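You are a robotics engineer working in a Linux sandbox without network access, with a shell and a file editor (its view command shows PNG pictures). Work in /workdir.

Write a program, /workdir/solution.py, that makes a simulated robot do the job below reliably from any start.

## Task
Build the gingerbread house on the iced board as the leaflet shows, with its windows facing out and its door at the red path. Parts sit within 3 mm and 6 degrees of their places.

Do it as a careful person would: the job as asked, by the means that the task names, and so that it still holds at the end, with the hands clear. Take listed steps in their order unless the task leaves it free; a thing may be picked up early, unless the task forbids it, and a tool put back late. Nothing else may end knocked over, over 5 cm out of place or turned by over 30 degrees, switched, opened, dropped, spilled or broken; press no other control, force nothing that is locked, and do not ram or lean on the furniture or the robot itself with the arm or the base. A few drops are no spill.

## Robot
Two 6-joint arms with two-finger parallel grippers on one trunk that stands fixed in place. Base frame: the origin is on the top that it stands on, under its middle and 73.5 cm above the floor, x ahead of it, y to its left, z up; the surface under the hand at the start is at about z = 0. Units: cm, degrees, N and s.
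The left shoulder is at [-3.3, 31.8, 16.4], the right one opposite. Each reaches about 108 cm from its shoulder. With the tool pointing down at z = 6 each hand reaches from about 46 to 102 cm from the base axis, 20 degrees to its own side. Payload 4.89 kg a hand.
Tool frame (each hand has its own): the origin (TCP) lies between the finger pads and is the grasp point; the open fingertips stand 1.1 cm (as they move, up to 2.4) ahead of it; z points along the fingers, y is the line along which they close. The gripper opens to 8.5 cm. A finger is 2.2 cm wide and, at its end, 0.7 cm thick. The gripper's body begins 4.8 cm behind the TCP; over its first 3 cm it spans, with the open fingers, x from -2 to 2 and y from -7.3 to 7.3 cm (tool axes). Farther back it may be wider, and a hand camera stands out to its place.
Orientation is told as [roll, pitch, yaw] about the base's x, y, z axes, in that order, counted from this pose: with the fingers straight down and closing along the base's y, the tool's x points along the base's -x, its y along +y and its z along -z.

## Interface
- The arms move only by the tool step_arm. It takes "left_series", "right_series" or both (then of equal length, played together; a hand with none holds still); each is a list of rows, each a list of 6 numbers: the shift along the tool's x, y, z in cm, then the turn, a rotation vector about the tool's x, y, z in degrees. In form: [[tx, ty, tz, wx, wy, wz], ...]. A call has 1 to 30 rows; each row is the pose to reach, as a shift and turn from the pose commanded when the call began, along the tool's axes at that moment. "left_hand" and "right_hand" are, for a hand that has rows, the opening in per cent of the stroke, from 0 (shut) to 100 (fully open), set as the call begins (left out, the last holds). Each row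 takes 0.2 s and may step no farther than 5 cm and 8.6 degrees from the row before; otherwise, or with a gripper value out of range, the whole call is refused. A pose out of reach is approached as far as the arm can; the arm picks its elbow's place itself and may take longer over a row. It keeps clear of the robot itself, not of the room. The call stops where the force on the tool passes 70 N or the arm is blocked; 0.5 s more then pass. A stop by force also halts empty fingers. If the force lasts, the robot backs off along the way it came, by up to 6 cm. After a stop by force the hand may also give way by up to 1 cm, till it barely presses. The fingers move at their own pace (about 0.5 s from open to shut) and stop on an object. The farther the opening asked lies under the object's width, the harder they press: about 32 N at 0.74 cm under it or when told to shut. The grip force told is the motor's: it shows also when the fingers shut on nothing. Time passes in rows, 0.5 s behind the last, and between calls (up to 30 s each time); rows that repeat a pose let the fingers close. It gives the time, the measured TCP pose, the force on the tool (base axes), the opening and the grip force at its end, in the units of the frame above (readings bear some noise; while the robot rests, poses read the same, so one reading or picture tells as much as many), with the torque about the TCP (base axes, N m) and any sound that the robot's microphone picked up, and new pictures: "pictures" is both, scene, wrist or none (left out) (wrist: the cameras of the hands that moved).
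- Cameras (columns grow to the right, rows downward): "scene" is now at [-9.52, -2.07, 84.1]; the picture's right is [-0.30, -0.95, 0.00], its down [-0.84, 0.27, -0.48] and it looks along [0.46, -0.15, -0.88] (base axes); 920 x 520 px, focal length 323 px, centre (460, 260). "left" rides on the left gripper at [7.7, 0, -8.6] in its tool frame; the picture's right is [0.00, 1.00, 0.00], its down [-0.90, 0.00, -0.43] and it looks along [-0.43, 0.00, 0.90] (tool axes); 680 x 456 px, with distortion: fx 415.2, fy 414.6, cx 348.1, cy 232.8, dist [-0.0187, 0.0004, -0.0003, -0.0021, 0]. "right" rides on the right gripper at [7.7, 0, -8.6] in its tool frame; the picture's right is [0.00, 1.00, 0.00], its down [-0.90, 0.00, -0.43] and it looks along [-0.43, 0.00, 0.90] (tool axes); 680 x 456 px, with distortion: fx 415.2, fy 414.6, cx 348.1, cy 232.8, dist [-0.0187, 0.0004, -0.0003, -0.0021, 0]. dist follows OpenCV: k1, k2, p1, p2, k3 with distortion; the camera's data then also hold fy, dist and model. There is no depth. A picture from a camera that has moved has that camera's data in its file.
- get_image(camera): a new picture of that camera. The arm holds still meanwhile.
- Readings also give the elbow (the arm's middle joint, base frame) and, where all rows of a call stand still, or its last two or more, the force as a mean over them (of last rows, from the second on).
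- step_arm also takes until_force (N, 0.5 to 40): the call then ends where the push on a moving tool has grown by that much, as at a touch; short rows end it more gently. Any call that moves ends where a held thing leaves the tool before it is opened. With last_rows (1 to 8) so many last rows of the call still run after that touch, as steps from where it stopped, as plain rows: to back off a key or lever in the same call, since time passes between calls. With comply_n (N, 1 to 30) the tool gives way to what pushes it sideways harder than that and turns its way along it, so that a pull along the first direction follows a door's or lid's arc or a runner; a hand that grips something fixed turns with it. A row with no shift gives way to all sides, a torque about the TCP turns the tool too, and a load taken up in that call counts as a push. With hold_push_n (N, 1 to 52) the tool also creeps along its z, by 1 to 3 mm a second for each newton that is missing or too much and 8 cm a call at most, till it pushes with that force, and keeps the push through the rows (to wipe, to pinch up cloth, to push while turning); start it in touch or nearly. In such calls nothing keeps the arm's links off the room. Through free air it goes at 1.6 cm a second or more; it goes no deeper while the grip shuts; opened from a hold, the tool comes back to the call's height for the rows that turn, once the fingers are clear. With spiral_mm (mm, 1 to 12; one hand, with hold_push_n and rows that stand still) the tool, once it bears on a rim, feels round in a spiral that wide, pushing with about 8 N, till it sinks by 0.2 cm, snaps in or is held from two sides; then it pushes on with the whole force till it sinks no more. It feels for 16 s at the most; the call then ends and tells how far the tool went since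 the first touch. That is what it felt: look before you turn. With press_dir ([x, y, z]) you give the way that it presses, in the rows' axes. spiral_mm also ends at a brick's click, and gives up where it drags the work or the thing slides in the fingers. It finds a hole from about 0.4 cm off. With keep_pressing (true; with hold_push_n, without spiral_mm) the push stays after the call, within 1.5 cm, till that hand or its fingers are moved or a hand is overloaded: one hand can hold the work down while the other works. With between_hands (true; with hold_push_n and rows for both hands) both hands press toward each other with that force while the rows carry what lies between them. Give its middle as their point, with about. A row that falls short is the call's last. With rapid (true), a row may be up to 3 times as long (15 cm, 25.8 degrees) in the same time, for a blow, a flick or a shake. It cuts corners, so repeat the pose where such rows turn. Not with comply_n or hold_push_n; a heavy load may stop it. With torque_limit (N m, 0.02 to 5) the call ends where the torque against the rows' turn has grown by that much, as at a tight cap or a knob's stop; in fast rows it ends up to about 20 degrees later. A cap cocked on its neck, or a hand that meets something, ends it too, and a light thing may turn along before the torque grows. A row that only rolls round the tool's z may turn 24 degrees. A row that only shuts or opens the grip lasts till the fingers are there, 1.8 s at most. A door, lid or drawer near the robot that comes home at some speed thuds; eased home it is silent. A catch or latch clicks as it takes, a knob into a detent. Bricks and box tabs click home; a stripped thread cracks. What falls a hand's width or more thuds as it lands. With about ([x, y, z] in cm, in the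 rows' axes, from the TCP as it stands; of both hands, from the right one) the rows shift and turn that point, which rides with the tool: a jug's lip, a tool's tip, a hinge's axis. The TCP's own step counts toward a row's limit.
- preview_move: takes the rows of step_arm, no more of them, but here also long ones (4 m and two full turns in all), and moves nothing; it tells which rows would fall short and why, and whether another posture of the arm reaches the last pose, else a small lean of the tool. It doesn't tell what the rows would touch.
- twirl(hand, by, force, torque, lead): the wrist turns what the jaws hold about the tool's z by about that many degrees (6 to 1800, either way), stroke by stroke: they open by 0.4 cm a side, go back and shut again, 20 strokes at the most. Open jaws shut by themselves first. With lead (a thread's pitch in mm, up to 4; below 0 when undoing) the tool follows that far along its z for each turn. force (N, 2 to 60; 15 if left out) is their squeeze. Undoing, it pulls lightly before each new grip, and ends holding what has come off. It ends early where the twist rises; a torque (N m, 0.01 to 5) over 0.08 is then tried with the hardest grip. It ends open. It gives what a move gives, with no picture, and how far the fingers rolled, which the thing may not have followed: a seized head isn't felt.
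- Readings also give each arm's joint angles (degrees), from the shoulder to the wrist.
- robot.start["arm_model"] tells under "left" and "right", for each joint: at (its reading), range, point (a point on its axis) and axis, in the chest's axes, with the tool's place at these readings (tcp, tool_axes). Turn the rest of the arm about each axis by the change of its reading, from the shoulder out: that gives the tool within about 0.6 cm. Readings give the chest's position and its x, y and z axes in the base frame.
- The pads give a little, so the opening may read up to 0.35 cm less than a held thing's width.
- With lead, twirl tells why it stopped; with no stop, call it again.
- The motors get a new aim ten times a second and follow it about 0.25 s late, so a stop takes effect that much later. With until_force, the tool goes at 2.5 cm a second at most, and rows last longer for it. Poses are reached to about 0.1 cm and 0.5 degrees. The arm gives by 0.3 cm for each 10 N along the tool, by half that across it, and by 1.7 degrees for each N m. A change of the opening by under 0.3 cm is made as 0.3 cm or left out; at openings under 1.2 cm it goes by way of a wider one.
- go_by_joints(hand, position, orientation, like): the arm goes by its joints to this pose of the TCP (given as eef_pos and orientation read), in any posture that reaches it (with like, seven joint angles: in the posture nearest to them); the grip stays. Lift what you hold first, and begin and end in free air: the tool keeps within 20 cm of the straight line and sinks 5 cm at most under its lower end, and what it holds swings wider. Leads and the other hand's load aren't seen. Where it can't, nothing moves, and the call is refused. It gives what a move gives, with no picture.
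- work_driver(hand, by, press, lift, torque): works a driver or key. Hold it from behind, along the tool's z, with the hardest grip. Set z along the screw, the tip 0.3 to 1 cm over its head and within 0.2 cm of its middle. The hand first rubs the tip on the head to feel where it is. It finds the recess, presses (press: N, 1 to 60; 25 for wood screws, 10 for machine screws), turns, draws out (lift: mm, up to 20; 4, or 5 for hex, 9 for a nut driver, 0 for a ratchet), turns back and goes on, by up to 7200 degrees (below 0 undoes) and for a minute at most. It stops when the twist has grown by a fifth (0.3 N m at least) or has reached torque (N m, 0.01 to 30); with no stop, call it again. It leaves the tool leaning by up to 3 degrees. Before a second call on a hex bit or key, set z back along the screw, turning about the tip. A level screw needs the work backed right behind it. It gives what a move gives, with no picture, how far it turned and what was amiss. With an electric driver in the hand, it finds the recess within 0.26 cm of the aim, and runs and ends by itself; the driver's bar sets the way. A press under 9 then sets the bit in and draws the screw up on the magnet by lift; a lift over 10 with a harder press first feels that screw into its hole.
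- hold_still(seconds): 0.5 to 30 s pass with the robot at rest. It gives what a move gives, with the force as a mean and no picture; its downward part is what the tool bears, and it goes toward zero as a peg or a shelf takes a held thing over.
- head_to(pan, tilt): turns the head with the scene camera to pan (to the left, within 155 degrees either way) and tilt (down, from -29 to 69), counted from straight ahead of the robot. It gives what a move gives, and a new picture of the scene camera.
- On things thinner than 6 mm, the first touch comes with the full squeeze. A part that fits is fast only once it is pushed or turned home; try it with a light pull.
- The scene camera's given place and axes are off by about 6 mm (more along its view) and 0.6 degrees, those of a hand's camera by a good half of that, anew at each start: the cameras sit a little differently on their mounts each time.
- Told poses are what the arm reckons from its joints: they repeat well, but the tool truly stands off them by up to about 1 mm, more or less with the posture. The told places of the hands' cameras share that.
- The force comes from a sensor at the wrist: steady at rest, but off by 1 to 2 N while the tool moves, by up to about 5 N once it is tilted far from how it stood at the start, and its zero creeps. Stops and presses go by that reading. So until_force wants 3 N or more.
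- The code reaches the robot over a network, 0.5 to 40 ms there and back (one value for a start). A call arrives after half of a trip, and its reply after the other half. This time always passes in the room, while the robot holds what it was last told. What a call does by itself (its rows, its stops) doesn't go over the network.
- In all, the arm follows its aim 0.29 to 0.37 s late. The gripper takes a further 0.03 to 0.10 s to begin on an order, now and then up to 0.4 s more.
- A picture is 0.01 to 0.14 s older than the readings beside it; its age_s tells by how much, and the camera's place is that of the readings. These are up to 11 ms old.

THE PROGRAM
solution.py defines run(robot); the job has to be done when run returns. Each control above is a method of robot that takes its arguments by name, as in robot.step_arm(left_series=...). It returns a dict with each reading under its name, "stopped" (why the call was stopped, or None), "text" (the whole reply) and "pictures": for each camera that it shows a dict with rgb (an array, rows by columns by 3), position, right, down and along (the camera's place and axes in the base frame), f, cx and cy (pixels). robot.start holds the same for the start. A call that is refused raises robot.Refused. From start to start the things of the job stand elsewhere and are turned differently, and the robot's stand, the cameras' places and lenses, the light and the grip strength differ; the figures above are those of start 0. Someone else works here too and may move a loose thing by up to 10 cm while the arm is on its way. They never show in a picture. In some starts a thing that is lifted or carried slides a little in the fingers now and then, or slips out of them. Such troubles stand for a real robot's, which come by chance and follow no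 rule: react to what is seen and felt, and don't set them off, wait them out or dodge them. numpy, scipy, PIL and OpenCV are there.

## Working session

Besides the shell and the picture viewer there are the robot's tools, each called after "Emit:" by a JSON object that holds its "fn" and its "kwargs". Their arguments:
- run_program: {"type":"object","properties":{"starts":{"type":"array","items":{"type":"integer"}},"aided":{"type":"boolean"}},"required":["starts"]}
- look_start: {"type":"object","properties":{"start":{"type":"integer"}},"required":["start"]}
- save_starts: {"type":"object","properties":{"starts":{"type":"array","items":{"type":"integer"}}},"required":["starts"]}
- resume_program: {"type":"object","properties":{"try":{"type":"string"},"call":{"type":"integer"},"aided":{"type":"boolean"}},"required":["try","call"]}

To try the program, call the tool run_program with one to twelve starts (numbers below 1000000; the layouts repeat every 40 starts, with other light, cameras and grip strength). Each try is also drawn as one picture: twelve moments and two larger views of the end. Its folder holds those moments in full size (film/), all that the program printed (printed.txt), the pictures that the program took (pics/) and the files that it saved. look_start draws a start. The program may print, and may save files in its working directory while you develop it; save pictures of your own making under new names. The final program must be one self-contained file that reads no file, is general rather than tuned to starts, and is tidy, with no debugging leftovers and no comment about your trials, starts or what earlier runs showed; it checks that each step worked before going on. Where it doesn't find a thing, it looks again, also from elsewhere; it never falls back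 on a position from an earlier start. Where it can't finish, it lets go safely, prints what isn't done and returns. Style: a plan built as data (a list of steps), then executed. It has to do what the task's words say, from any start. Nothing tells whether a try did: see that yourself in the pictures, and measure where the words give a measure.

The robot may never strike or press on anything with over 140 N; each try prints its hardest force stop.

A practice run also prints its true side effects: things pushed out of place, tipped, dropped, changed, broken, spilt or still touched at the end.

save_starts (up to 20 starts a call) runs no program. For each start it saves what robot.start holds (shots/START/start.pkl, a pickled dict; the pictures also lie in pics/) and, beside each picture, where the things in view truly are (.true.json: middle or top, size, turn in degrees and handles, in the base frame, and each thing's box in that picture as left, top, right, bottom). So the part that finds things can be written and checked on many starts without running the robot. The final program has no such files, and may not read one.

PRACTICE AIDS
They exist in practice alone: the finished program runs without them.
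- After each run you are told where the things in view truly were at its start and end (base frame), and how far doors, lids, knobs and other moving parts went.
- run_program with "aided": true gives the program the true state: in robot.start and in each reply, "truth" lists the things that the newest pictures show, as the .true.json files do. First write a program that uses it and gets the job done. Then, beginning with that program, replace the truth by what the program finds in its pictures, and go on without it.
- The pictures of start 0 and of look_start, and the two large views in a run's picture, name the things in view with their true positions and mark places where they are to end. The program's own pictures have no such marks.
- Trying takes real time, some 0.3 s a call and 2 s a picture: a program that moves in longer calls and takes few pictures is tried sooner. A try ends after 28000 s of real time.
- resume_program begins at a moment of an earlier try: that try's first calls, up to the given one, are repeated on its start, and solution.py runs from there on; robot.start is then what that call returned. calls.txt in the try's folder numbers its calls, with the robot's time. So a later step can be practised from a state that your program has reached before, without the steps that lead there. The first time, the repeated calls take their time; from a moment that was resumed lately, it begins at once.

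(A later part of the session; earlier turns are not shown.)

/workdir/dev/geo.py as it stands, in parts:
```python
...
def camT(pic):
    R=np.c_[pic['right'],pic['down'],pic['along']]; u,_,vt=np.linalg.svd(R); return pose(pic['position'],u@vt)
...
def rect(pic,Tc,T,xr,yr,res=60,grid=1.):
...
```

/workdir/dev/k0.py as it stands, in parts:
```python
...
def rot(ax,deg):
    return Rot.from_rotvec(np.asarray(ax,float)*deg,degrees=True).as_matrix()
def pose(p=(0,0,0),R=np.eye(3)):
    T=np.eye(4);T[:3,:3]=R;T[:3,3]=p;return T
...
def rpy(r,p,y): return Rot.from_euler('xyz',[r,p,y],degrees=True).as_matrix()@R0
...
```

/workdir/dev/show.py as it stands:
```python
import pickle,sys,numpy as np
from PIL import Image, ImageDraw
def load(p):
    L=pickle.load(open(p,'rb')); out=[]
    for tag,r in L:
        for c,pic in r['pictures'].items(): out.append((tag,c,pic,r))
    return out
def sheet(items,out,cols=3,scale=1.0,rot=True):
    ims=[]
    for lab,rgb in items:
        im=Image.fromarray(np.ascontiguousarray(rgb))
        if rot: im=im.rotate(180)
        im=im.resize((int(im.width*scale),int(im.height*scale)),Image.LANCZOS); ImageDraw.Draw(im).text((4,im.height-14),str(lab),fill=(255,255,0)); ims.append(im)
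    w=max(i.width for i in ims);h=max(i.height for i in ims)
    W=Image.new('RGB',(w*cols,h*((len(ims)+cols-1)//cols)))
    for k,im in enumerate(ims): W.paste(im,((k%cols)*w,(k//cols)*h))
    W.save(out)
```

View /tmp/m.png

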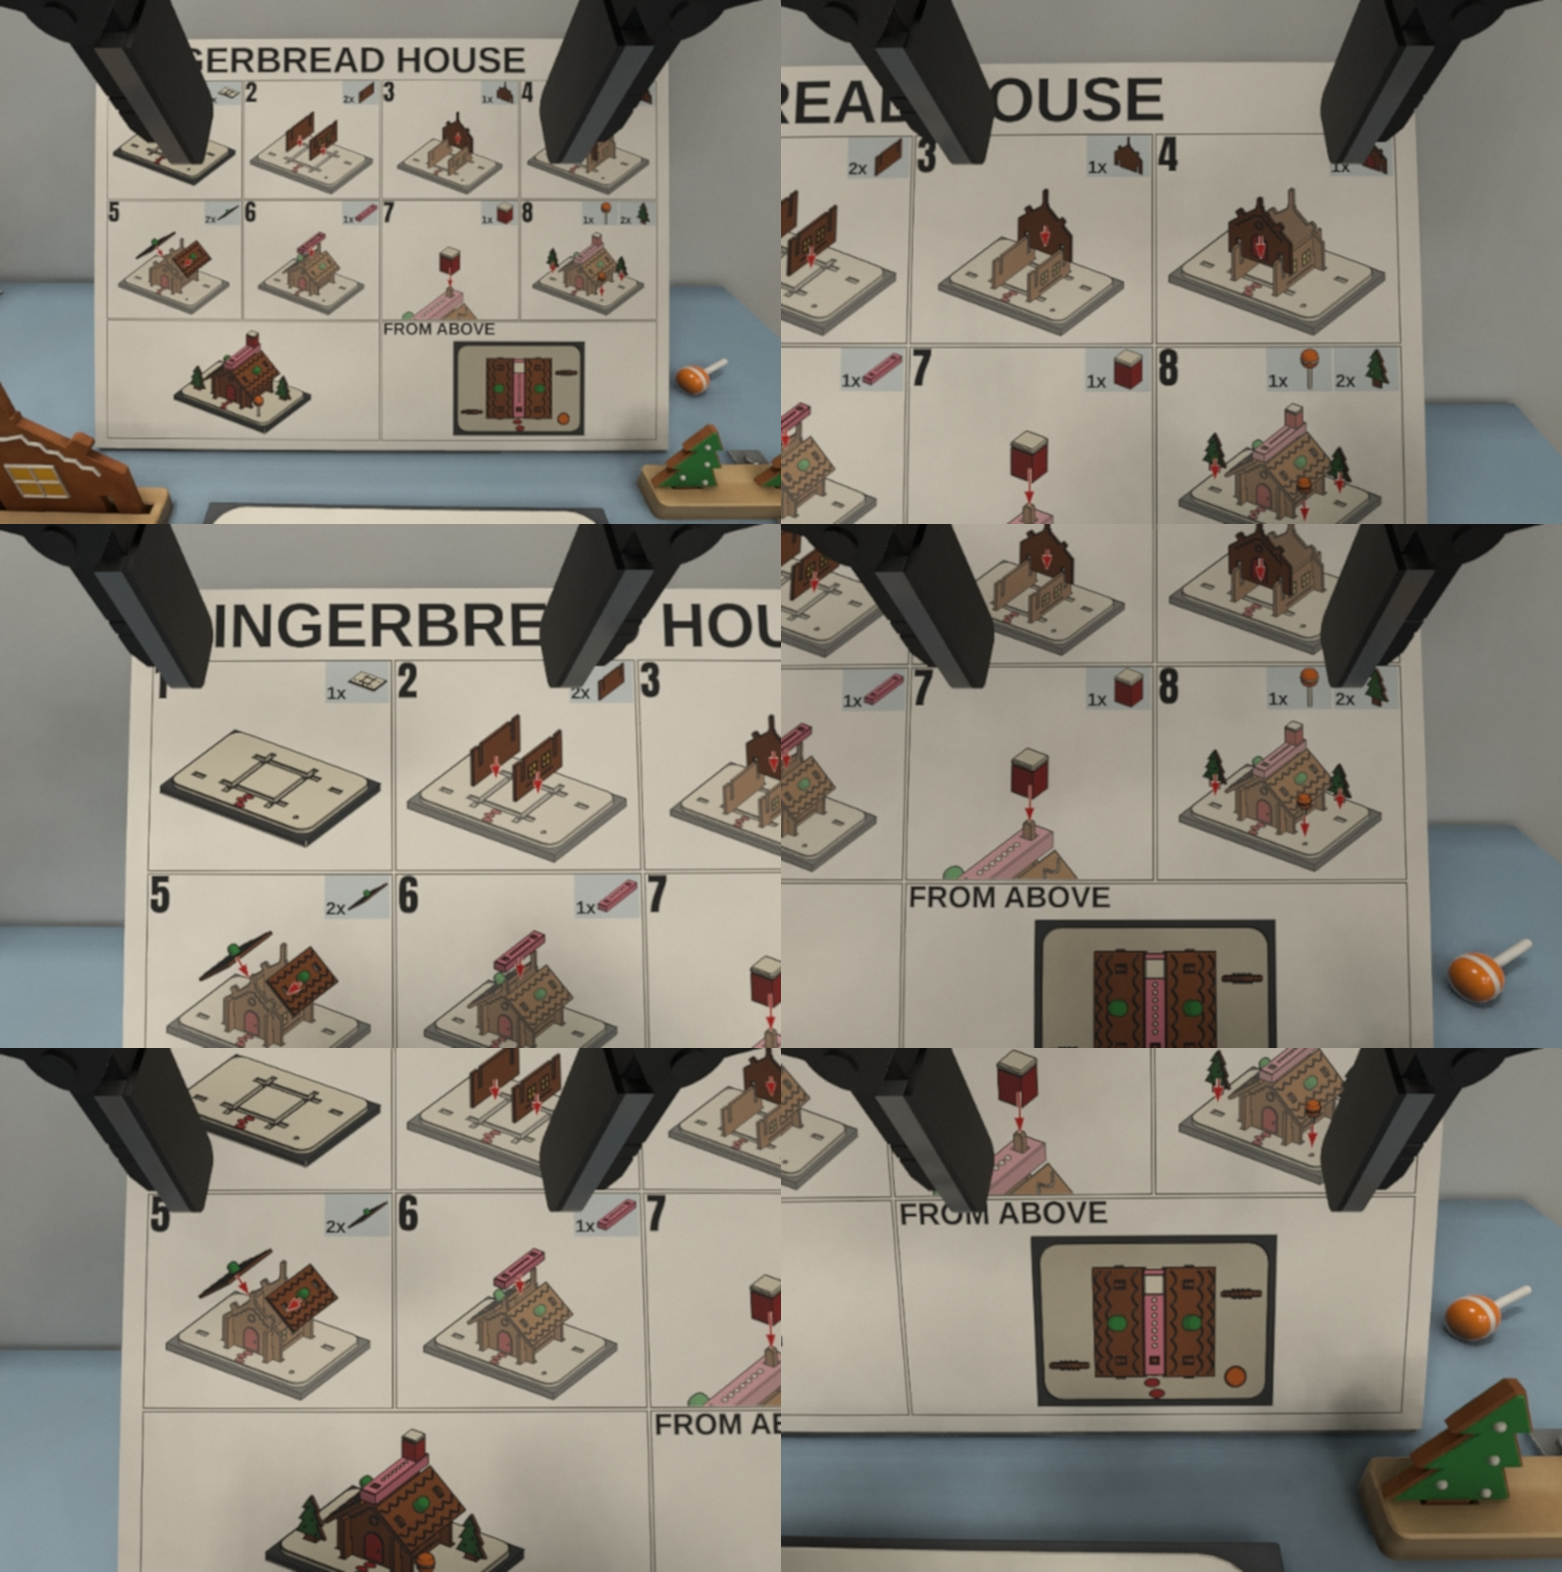

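```bash
cd /workdir; python3 - <<'E'
from PIL import Image
im=Image.open('runs/004_start0/pics/009_left.png').rotate(180).crop((210,150,440,320)).resize((1150,850),Image.BICUBIC); im.save('/tmp/a.png')
E
cat > dev/meas1.py <<'E'
exec(open('/workdir/dev/geo.py').read())
D=load('runs/005_start0/log.pkl')
mo,bo=pickle.load(open('/tmp/cal0.pkl','rb'))
def dpose(v): return pose(v[:3],rot(v[3:6],1))
def cam(i):
    t,c,p,r=D[i]; s=int(c=='right'); return camT(p)@dpose(mo[6*s:6*s+6])
def eef(i,side):
    r=D[i][3]; return pose(r[side+'_eef_pos'],rpy(*r[side+'_orientation']))
if __name__=='__main__':
  for i,d in enumerate(D): print(i,d[0],d[1],cam(i)[:3,3].round(1),cam(i)[:3,2].round(2),np.round(d[3]['left_eef_pos'],1),np.round(d[3]['left_orientation'],0),d[3]['left_grip_width'])
E
python3 dev/meas1.py | sed -n 28,72p
```

```text
27 boardR right [38.5 -9.1 25.2] [-0.01 -0.25 -0.97] [30. 15. 28.] [-0. -0.  0.] 8.52
28 partsR right [ 31.8 -45.6  15. ] [ 0.    0.25 -0.97] [30. 15. 28.] [-0. -0.  0.] 8.52
29 partsR right [ 31.7 -54.   10.8] [ 0.01  0.76 -0.65] [30. 15. 28.] [-0. -0.  0.] 8.52
30 partsR right [ 41.8 -47.4  11.8] [-0.62  0.34 -0.71] [30. 15. 28.] [-0. -0.  0.] 8.52
31 partsR right [ 54.5 -41.1  14.1] [ 0.34 -0.   -0.94] [30. 15. 28.] [-0. -0.  0.] 8.52
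32 partsR right [ 53.5 -47.8  13.2] [ 0.37  0.43 -0.82] [30. 15. 28.] [-0. -0.  0.] 8.52
33 partsR right [ 35.9 -36.7  20.9] [ 0.57  0.   -0.82] [30. 15. 28.] [-0. -0.  0.] 8.52
34 partsR right [ 48.2 -48.   22. ] [ 0.    0.49 -0.87] [30. 15. 28.] [-0. -0.  0.] 8.52
35 partsR right [ 58.  -47.3  20.9] [-0.43  0.37 -0.82] [30. 15. 28.] [-0. -0.  0.] 8.52
36 wall left [28.3 14.5 14.1] [ 0.   -0.43 -0.9 ] [28.5  6.5  5.6] [ -0.  -0. -90.] 2.96
37 wall left [28.3 14.5 14.1] [ 0.   -0.43 -0.9 ] [28.5  6.5  5.6] [ -0.  -0. -90.] 0.44
38 wall left [28.3 14.5 32.5] [ 0.   -0.43 -0.9 ] [28.5  6.5 24. ] [ -0.  -0. -90.] 0.44
39 wall right [ 37.6 -16.9  30.5] [ 0.    1.   -0.04] [38.  2. 32.] [ 0.  0. -0.] 0.44
40 wall right [ 28.4 -13.9  33.2] [ 0.49  0.85 -0.18] [38.  2. 32.] [ 0.  0. -0.] 0.44
41 wall right [ 37.7 -16.8  30.6] [ 0.01  1.   -0.05] [38.  2. 32.] [  -0.   -0. -170.] 0.44
42 door left [40.2 14.5 16.7] [ 0.01 -0.43 -0.9 ] [40.4  6.5  8.2] [  0.  -0. -90.] 3.0
43 door left [40.2 14.5 16.7] [ 0.01 -0.43 -0.9 ] [40.4  6.5  8.2] [  0.  -0. -90.] 0.48
44 door left [40.2 14.5 32.5] [ 0.01 -0.43 -0.9 ] [40.4  6.5 24. ] [  0.  -0. -90.] 0.48
45 door right [ 37.7 -16.9  29.9] [ 0.    1.   -0.04] [37.9  1.9 32. ] [ 0.  0. -0.] 0.48
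46 door right [ 28.4 -13.9  32.7] [ 0.49  0.85 -0.19] [37.9  1.9 32. ] [ 0.  0. -0.] 0.48
47 window left [46.2 14.5 17.2] [ 0.01 -0.43 -0.9 ] [46.4  6.6  8.6] [  0.   0. -90.] 3.0
48 window left [46.2 14.5 17.2] [ 0.01 -0.43 -0.9 ] [46.4  6.6  8.6] [  0.   0. -90.] 0.48
49 window left [46.1 14.5 32.5] [ 0.01 -0.43 -0.9 ] [46.4  6.6 24. ] [  0.   0. -90.] 0.48
50 window right [ 37.5 -16.9  30.6] [-0.    1.   -0.04] [37.8  2.  32. ] [ 0. -0. -0.] 0.48
51 window right [ 28.2 -14.   33.2] [ 0.49  0.85 -0.18] [37.8  2.  32. ] [ 0. -0. -0.] 0.48
52 wafer left [ 8.2 -5.8 11.4] [ 0.43 -0.   -0.9 ] [16.2 -5.7  2.8] [ 0.  0. -2.] 4.68
53 wafer left [ 8.2 -5.8 11.4] [ 0.43 -0.   -0.9 ] [16.2 -5.7  2.8] [ 0.  0. -2.] 1.28
54 wafer left [ 8.4 -5.8 32.7] [ 0.43 -0.   -0.9 ] [16.4 -5.7 24.1] [ 0.  0. -2.] 1.08
55 wafer right [ 37.4 -18.1  27.3] [-0.    0.99  0.16] [38.1  2.  32. ] [-45.   0.  -0.] 1.04
56 wafer right [ 31.  -17.   32.1] [ 0.33  0.94 -0.09] [38.1  2.  32. ] [-45.   0.  -0.] 1.04
57 chimney left [ 13.4 -13.5  12.1] [ 0.43 -0.01 -0.9 ] [ 21.3 -13.6   3.6] [ 0.  0. -3.] 4.64
58 chimney left [ 13.4 -13.5  12.1] [ 0.43 -0.01 -0.9 ] [ 21.3 -13.6   3.6] [ 0.  0. -3.] 1.52
59 chimney left [ 13.3 -13.4  32.5] [ 0.43 -0.01 -0.9 ] [ 21.3 -13.6  23.9] [ 0.  0. -3.] 1.52
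60 chimney right [ 37.3 -18.1  27.3] [-0.    0.99  0.16] [38.1  1.9 32. ] [-45.   0.   0.] 1.52
61 chimney right [ 30.9 -17.1  32.2] [ 0.33  0.94 -0.1 ] [38.1  1.9 32. ] [-45.   0.   0.] 1.52
62 gripper right [ 37.4 -22.8  39.2] [-0.01  1.   -0.1 ] [37.8  2.1 32. ] [ -0.  -0. -90.] 4.68
63 gripper right [ 37.4 -22.8  39.2] [-0.01  1.   -0.1 ] [37.8  2.1 32. ] [ -0.  -0. -90.] 8.48
64 gripper right [ 37.4 -22.8  39.2] [-0.01  1.   -0.1 ] [37.8  2.1 32. ] [ -0.  -0. -90.] 4.24
65 gripper right [ 37.4 -22.8  39.2] [-0.01  1.   -0.1 ] [37.8  2.1 32. ] [ -0.  -0. -90.] 2.12
66 gripper right [ 37.4 -22.8  39.2] [-0.01  1.   -0.1 ] [37.8  2.1 32. ] [ -0.  -0. -90.] 0.0
67 gripper right [ 37.4 -22.8  39.2] [-0.01  1.   -0.1 ] [37.8  2.1 32.1] [-0.  0.  0.] 0.0
68 tree right [ 48.1 -48.1  14.8] [-0.    0.42 -0.91] [29.8 15.  28.1] [-0.  0.  0.] 0.0
69 tree right [ 48.1 -48.1  30.6] [-0.    0.42 -0.91] [29.8 15.  28.1] [-0.  0.  0.] 0.0
70 tree left [37.6  5.1 30.4] [ 0.01 -1.   -0.04] [37.9 -6.2 33.5] [  0. -62. -90.] 8.52
71 tree left [37.6  5.1 30.4] [ 0.01 -1.   -0.04] [37.9 -6.2 33.5] [  0. -62. -90.] 8.52
```

View /tmp/a.png

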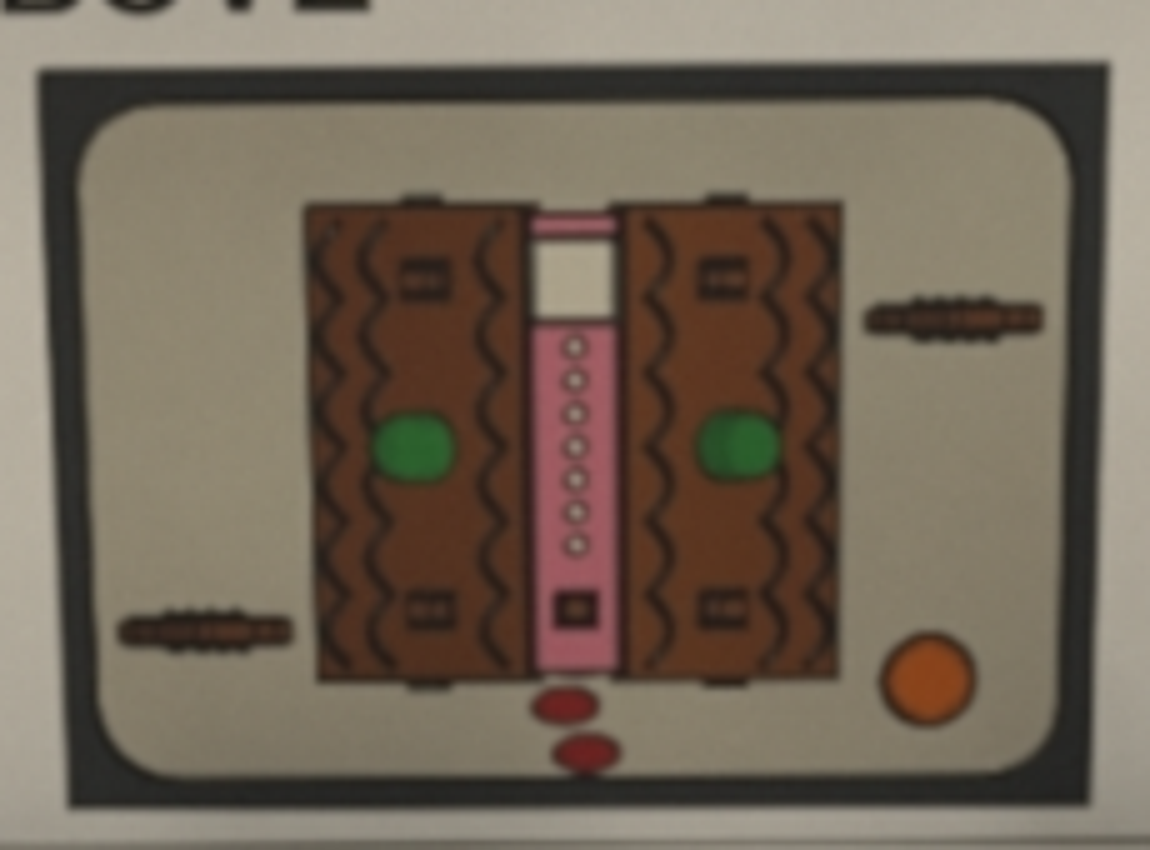

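```bash
cd /workdir; cat > /tmp/r.py <<'E'
exec(open('/workdir/dev/meas1.py').read().split("if __name__")[0])
def face(i,side,off,xr,yr,res=80):
    E=eef(i,side); C=cam(i)
    n=E[:3,1]*np.sign((C[:3,3]-E[:3,3])@E[:3,1]); y=-E[:3,2]; x=np.cross(y,n)
    T=pose(E[:3,3]+n*off,np.c_[x,y,n])
    return rect(D[i][2],C,T,xr,yr,res)
Image.fromarray(face(45,'left',.3,(-6.5,6.5),(-9,4.5),90)).save('/tmp/a.png')
Image.fromarray(face(50,'left',.3,(-6.5,6.5),(-9,5),90)).save('/tmp/b.png')
Image.fromarray(np.vstack([face(39,'left',.3,(-6.5,6.5),(-6,2),90),face(41,'left',.3,(-6.5,6.5),(-6,2),90)])).save('/tmp/c.png')
Image.fromarray(face(70,'right',.3,(-3.5,3.5),(-6.5,2),110)).save('/tmp/d.png')
E
python3 /tmp/r.py
```

```text
(no output)
```

View /tmp/a.png

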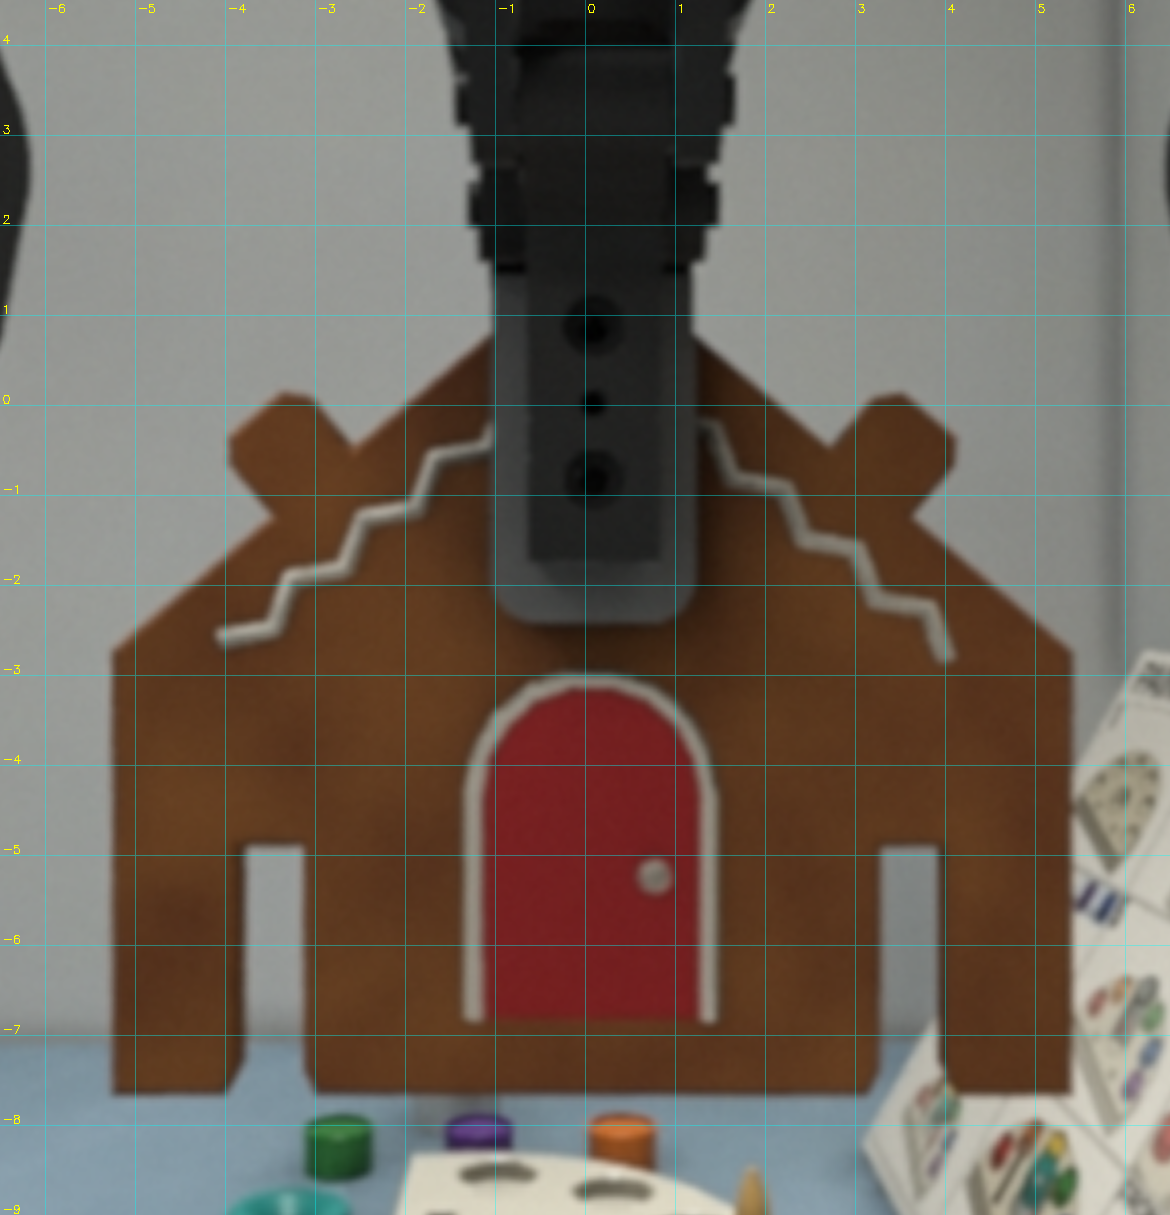

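View /tmp/b.png

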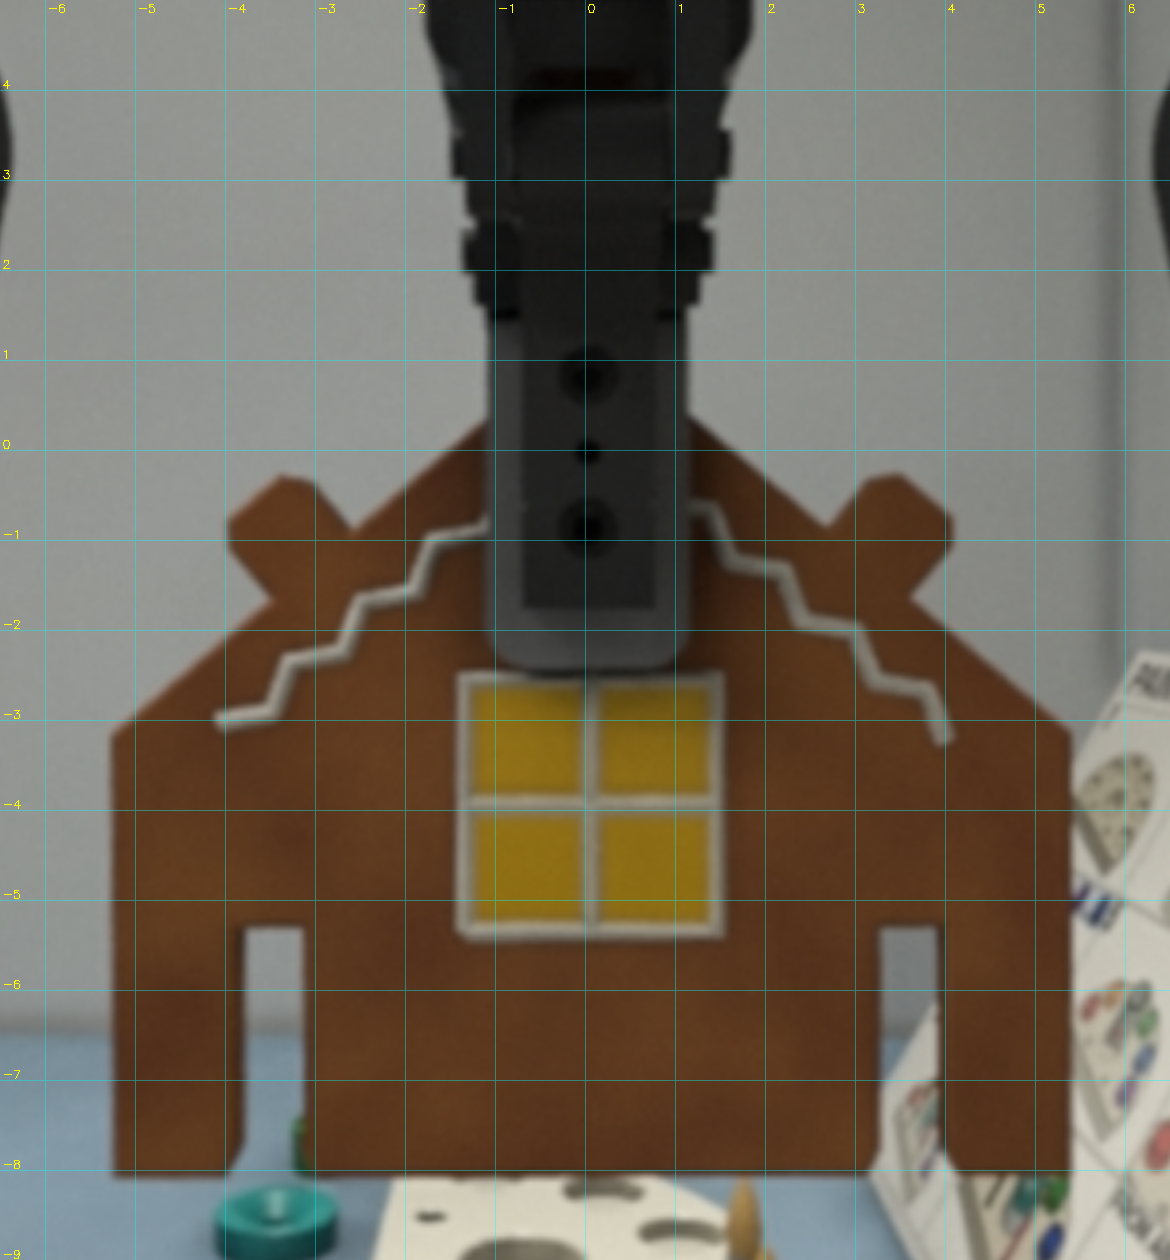

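View /tmp/c.png

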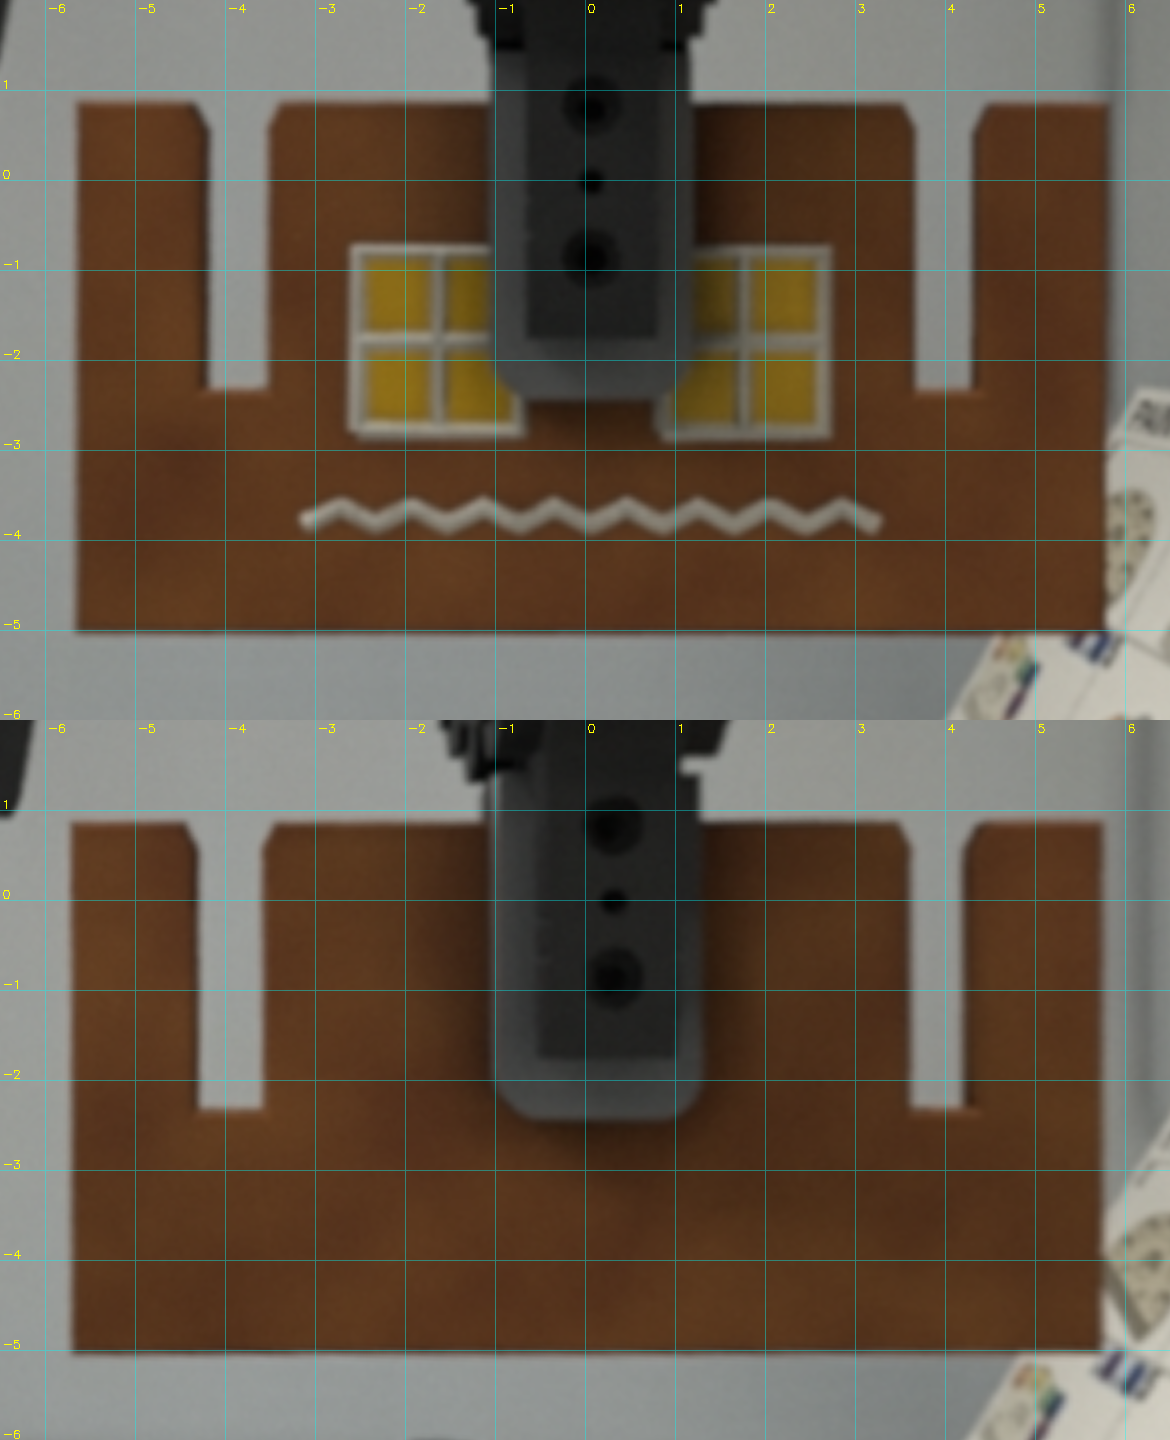

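View /tmp/d.png

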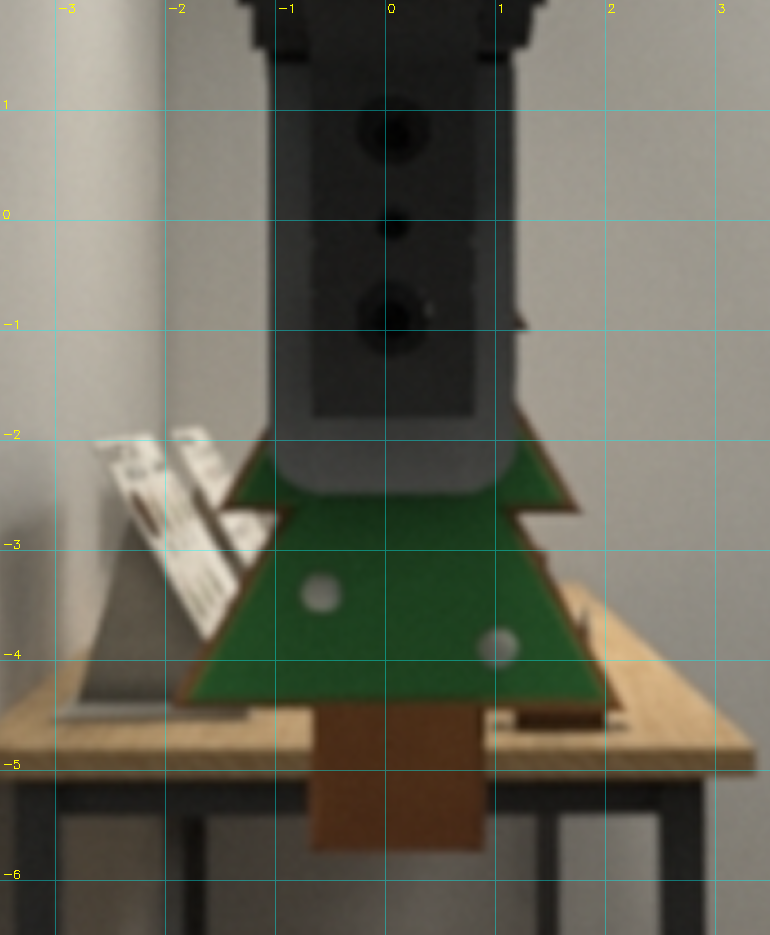

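```bash
cd /workdir; cat > /tmp/r.py <<'E'
exec(open('/workdir/dev/meas1.py').read().split("if __name__")[0])
T=pose([32.1,-41.7,.6],rot(UP,93))
ims=[rect(D[i][2],cam(i),T,(-4.2,4.2),(-6.6,6.6),70) for i in (28,29,30)]
Image.fromarray(np.hstack(ims)).save('/tmp/a.png')
sheet([(i,D[i][2]['rgb']) for i in (15,16,17,18,19,28,29,31,32,33,34,35)],'/tmp/b.png',3,.9)
E
python3 /tmp/r.py
```

```text
(no output)
```

View /tmp/a.png

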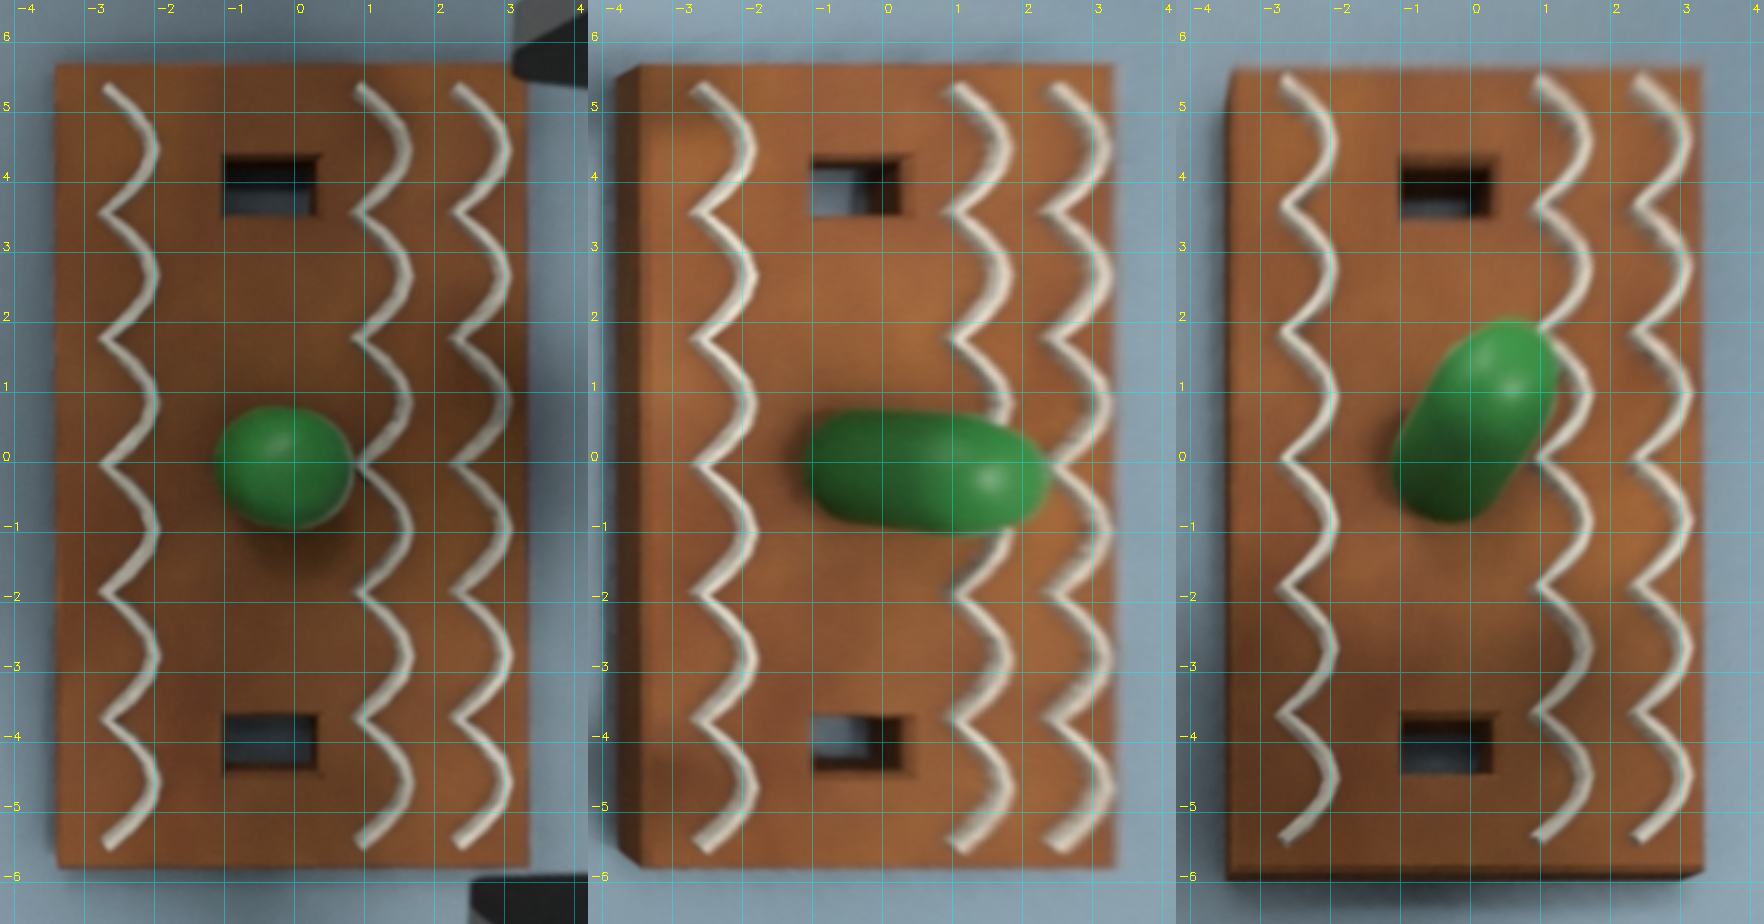

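View /tmp/b.png

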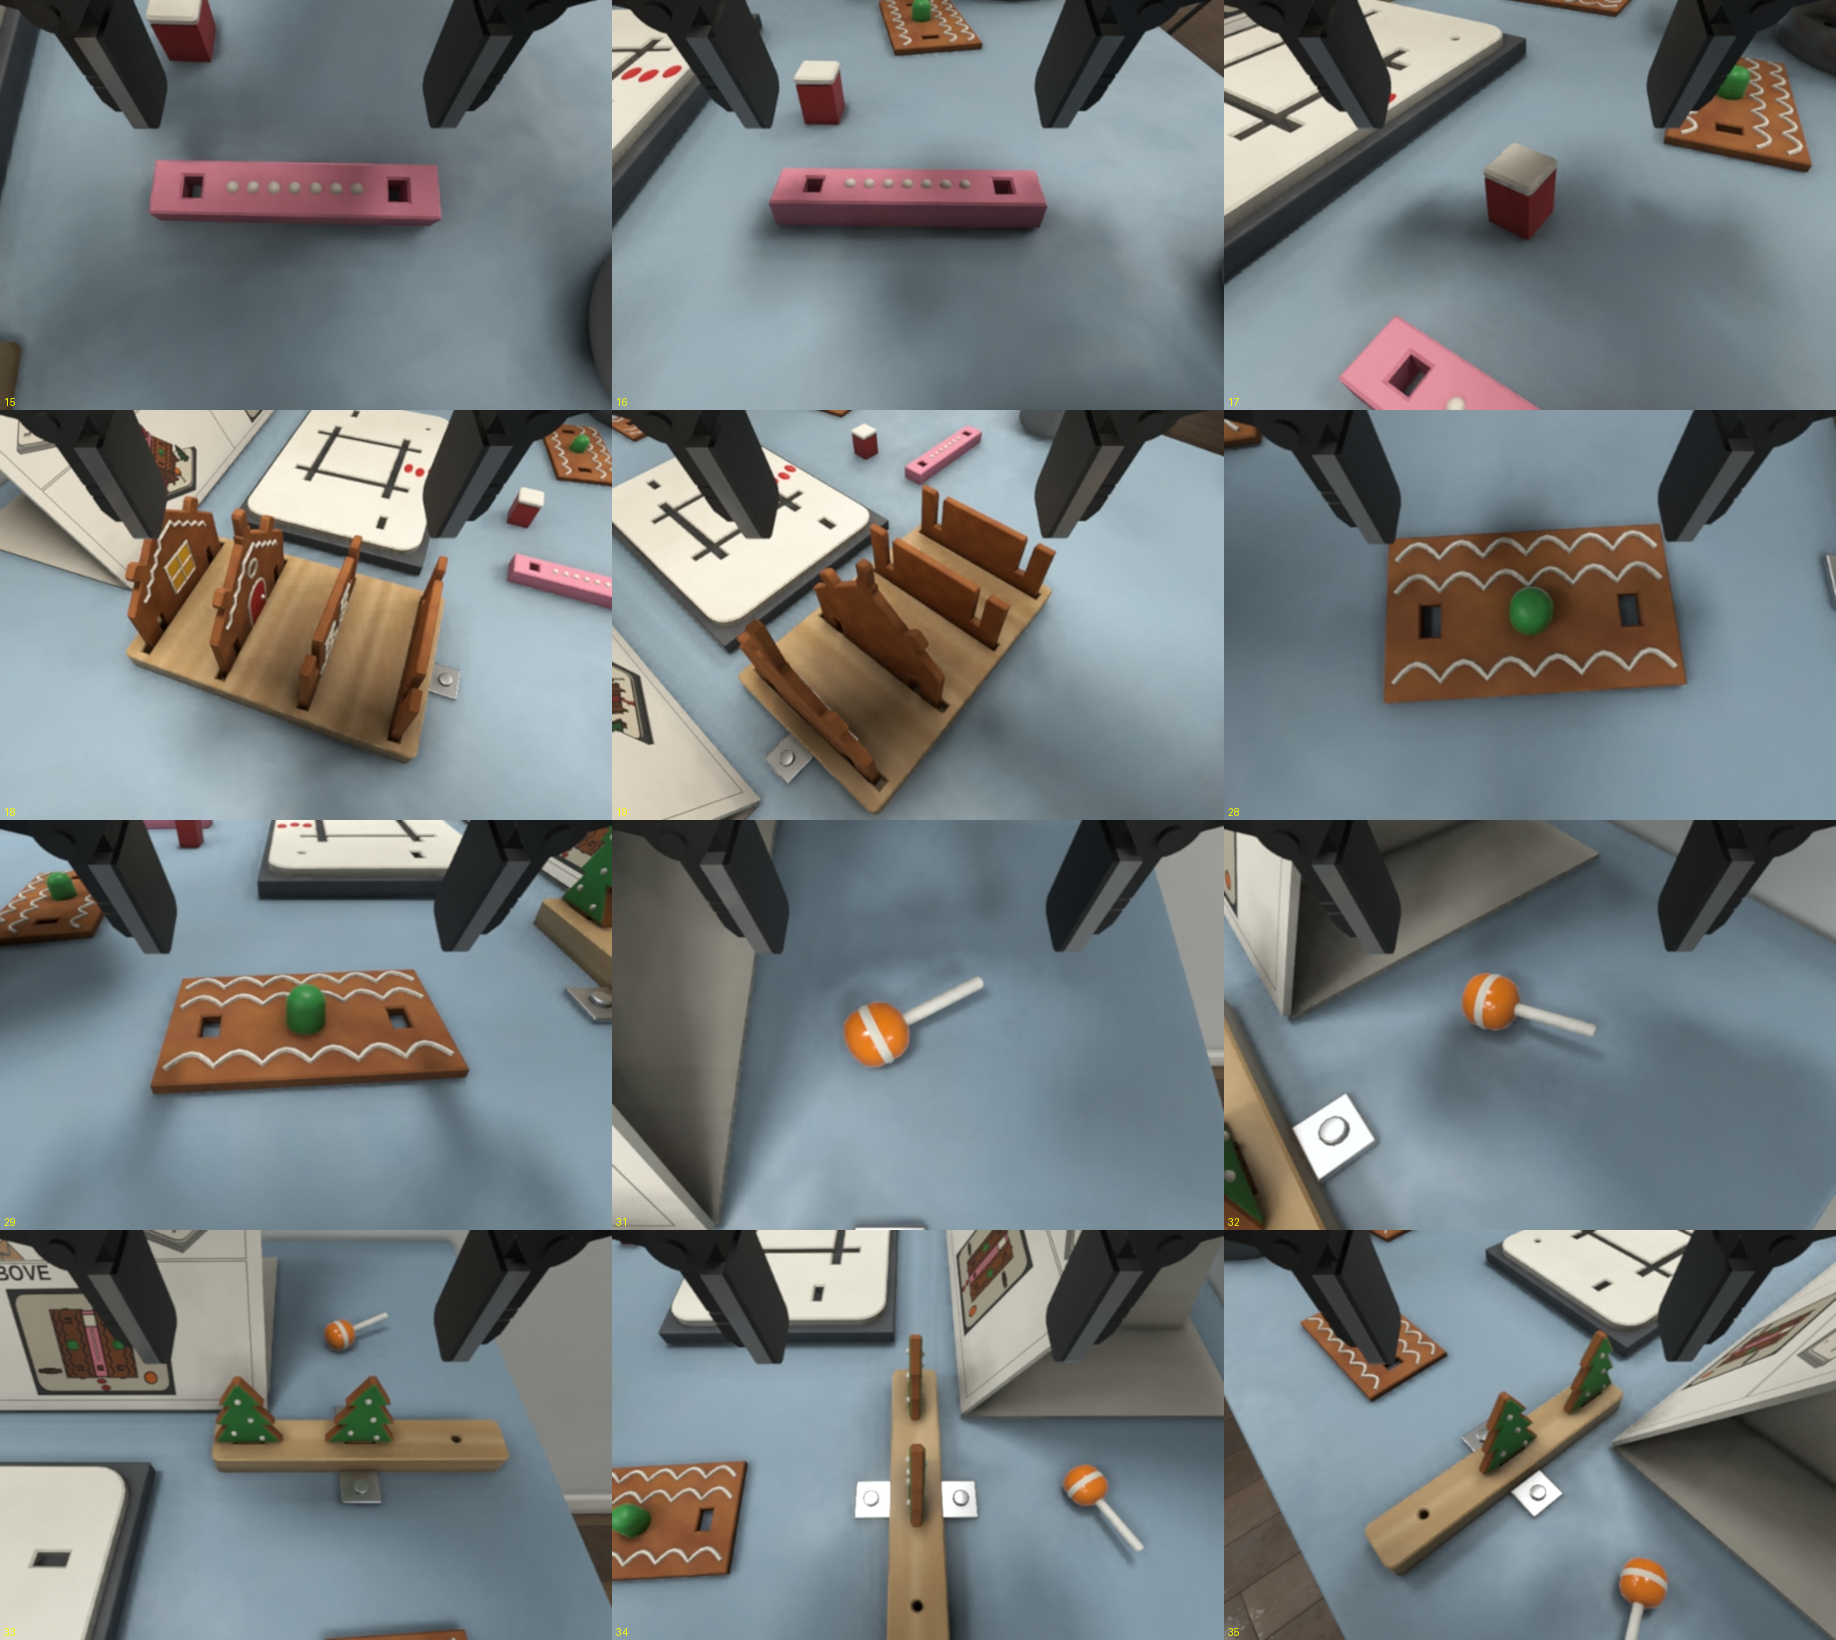

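```bash
cd /workdir; cat > /tmp/r.py <<'E'
exec(open('/workdir/dev/meas1.py').read().split("if __name__")[0])
def face(i,side,ax,off,xr,yr,res=80):
    E=eef(i,side); C=cam(i)
    n=E[:3,ax]*np.sign((C[:3,3]-E[:3,3])@E[:3,ax]); y=-E[:3,2]; x=np.cross(y,n)
    T=pose(E[:3,3]+n*off,np.c_[x,y,n])
    return rect(D[i][2],C,T,xr,yr,res)
a=[face(i,'left',0,0,(-8,8),(-3,15),34) for i in (63,64,65,66)]
b=face(67,'left',1,0,(-12,12),(-3,15),34)
top=np.hstack(a[:3]); bot=np.hstack([a[3],b]); W=np.zeros((top.shape[0]*2,top.shape[1],3),'u1'); W[:top.shape[0]]=top; W[top.shape[0]:,:bot.shape[1]]=bot
Image.fromarray(W).save('/tmp/a.png')
sheet([(i,D[i][2]['rgb']) for i in (36,37,38,42,44,49,52,55,57,60,61,69)],'/tmp/b.png',3,.9)
E
python3 /tmp/r.py
```

```text
(no output)
```

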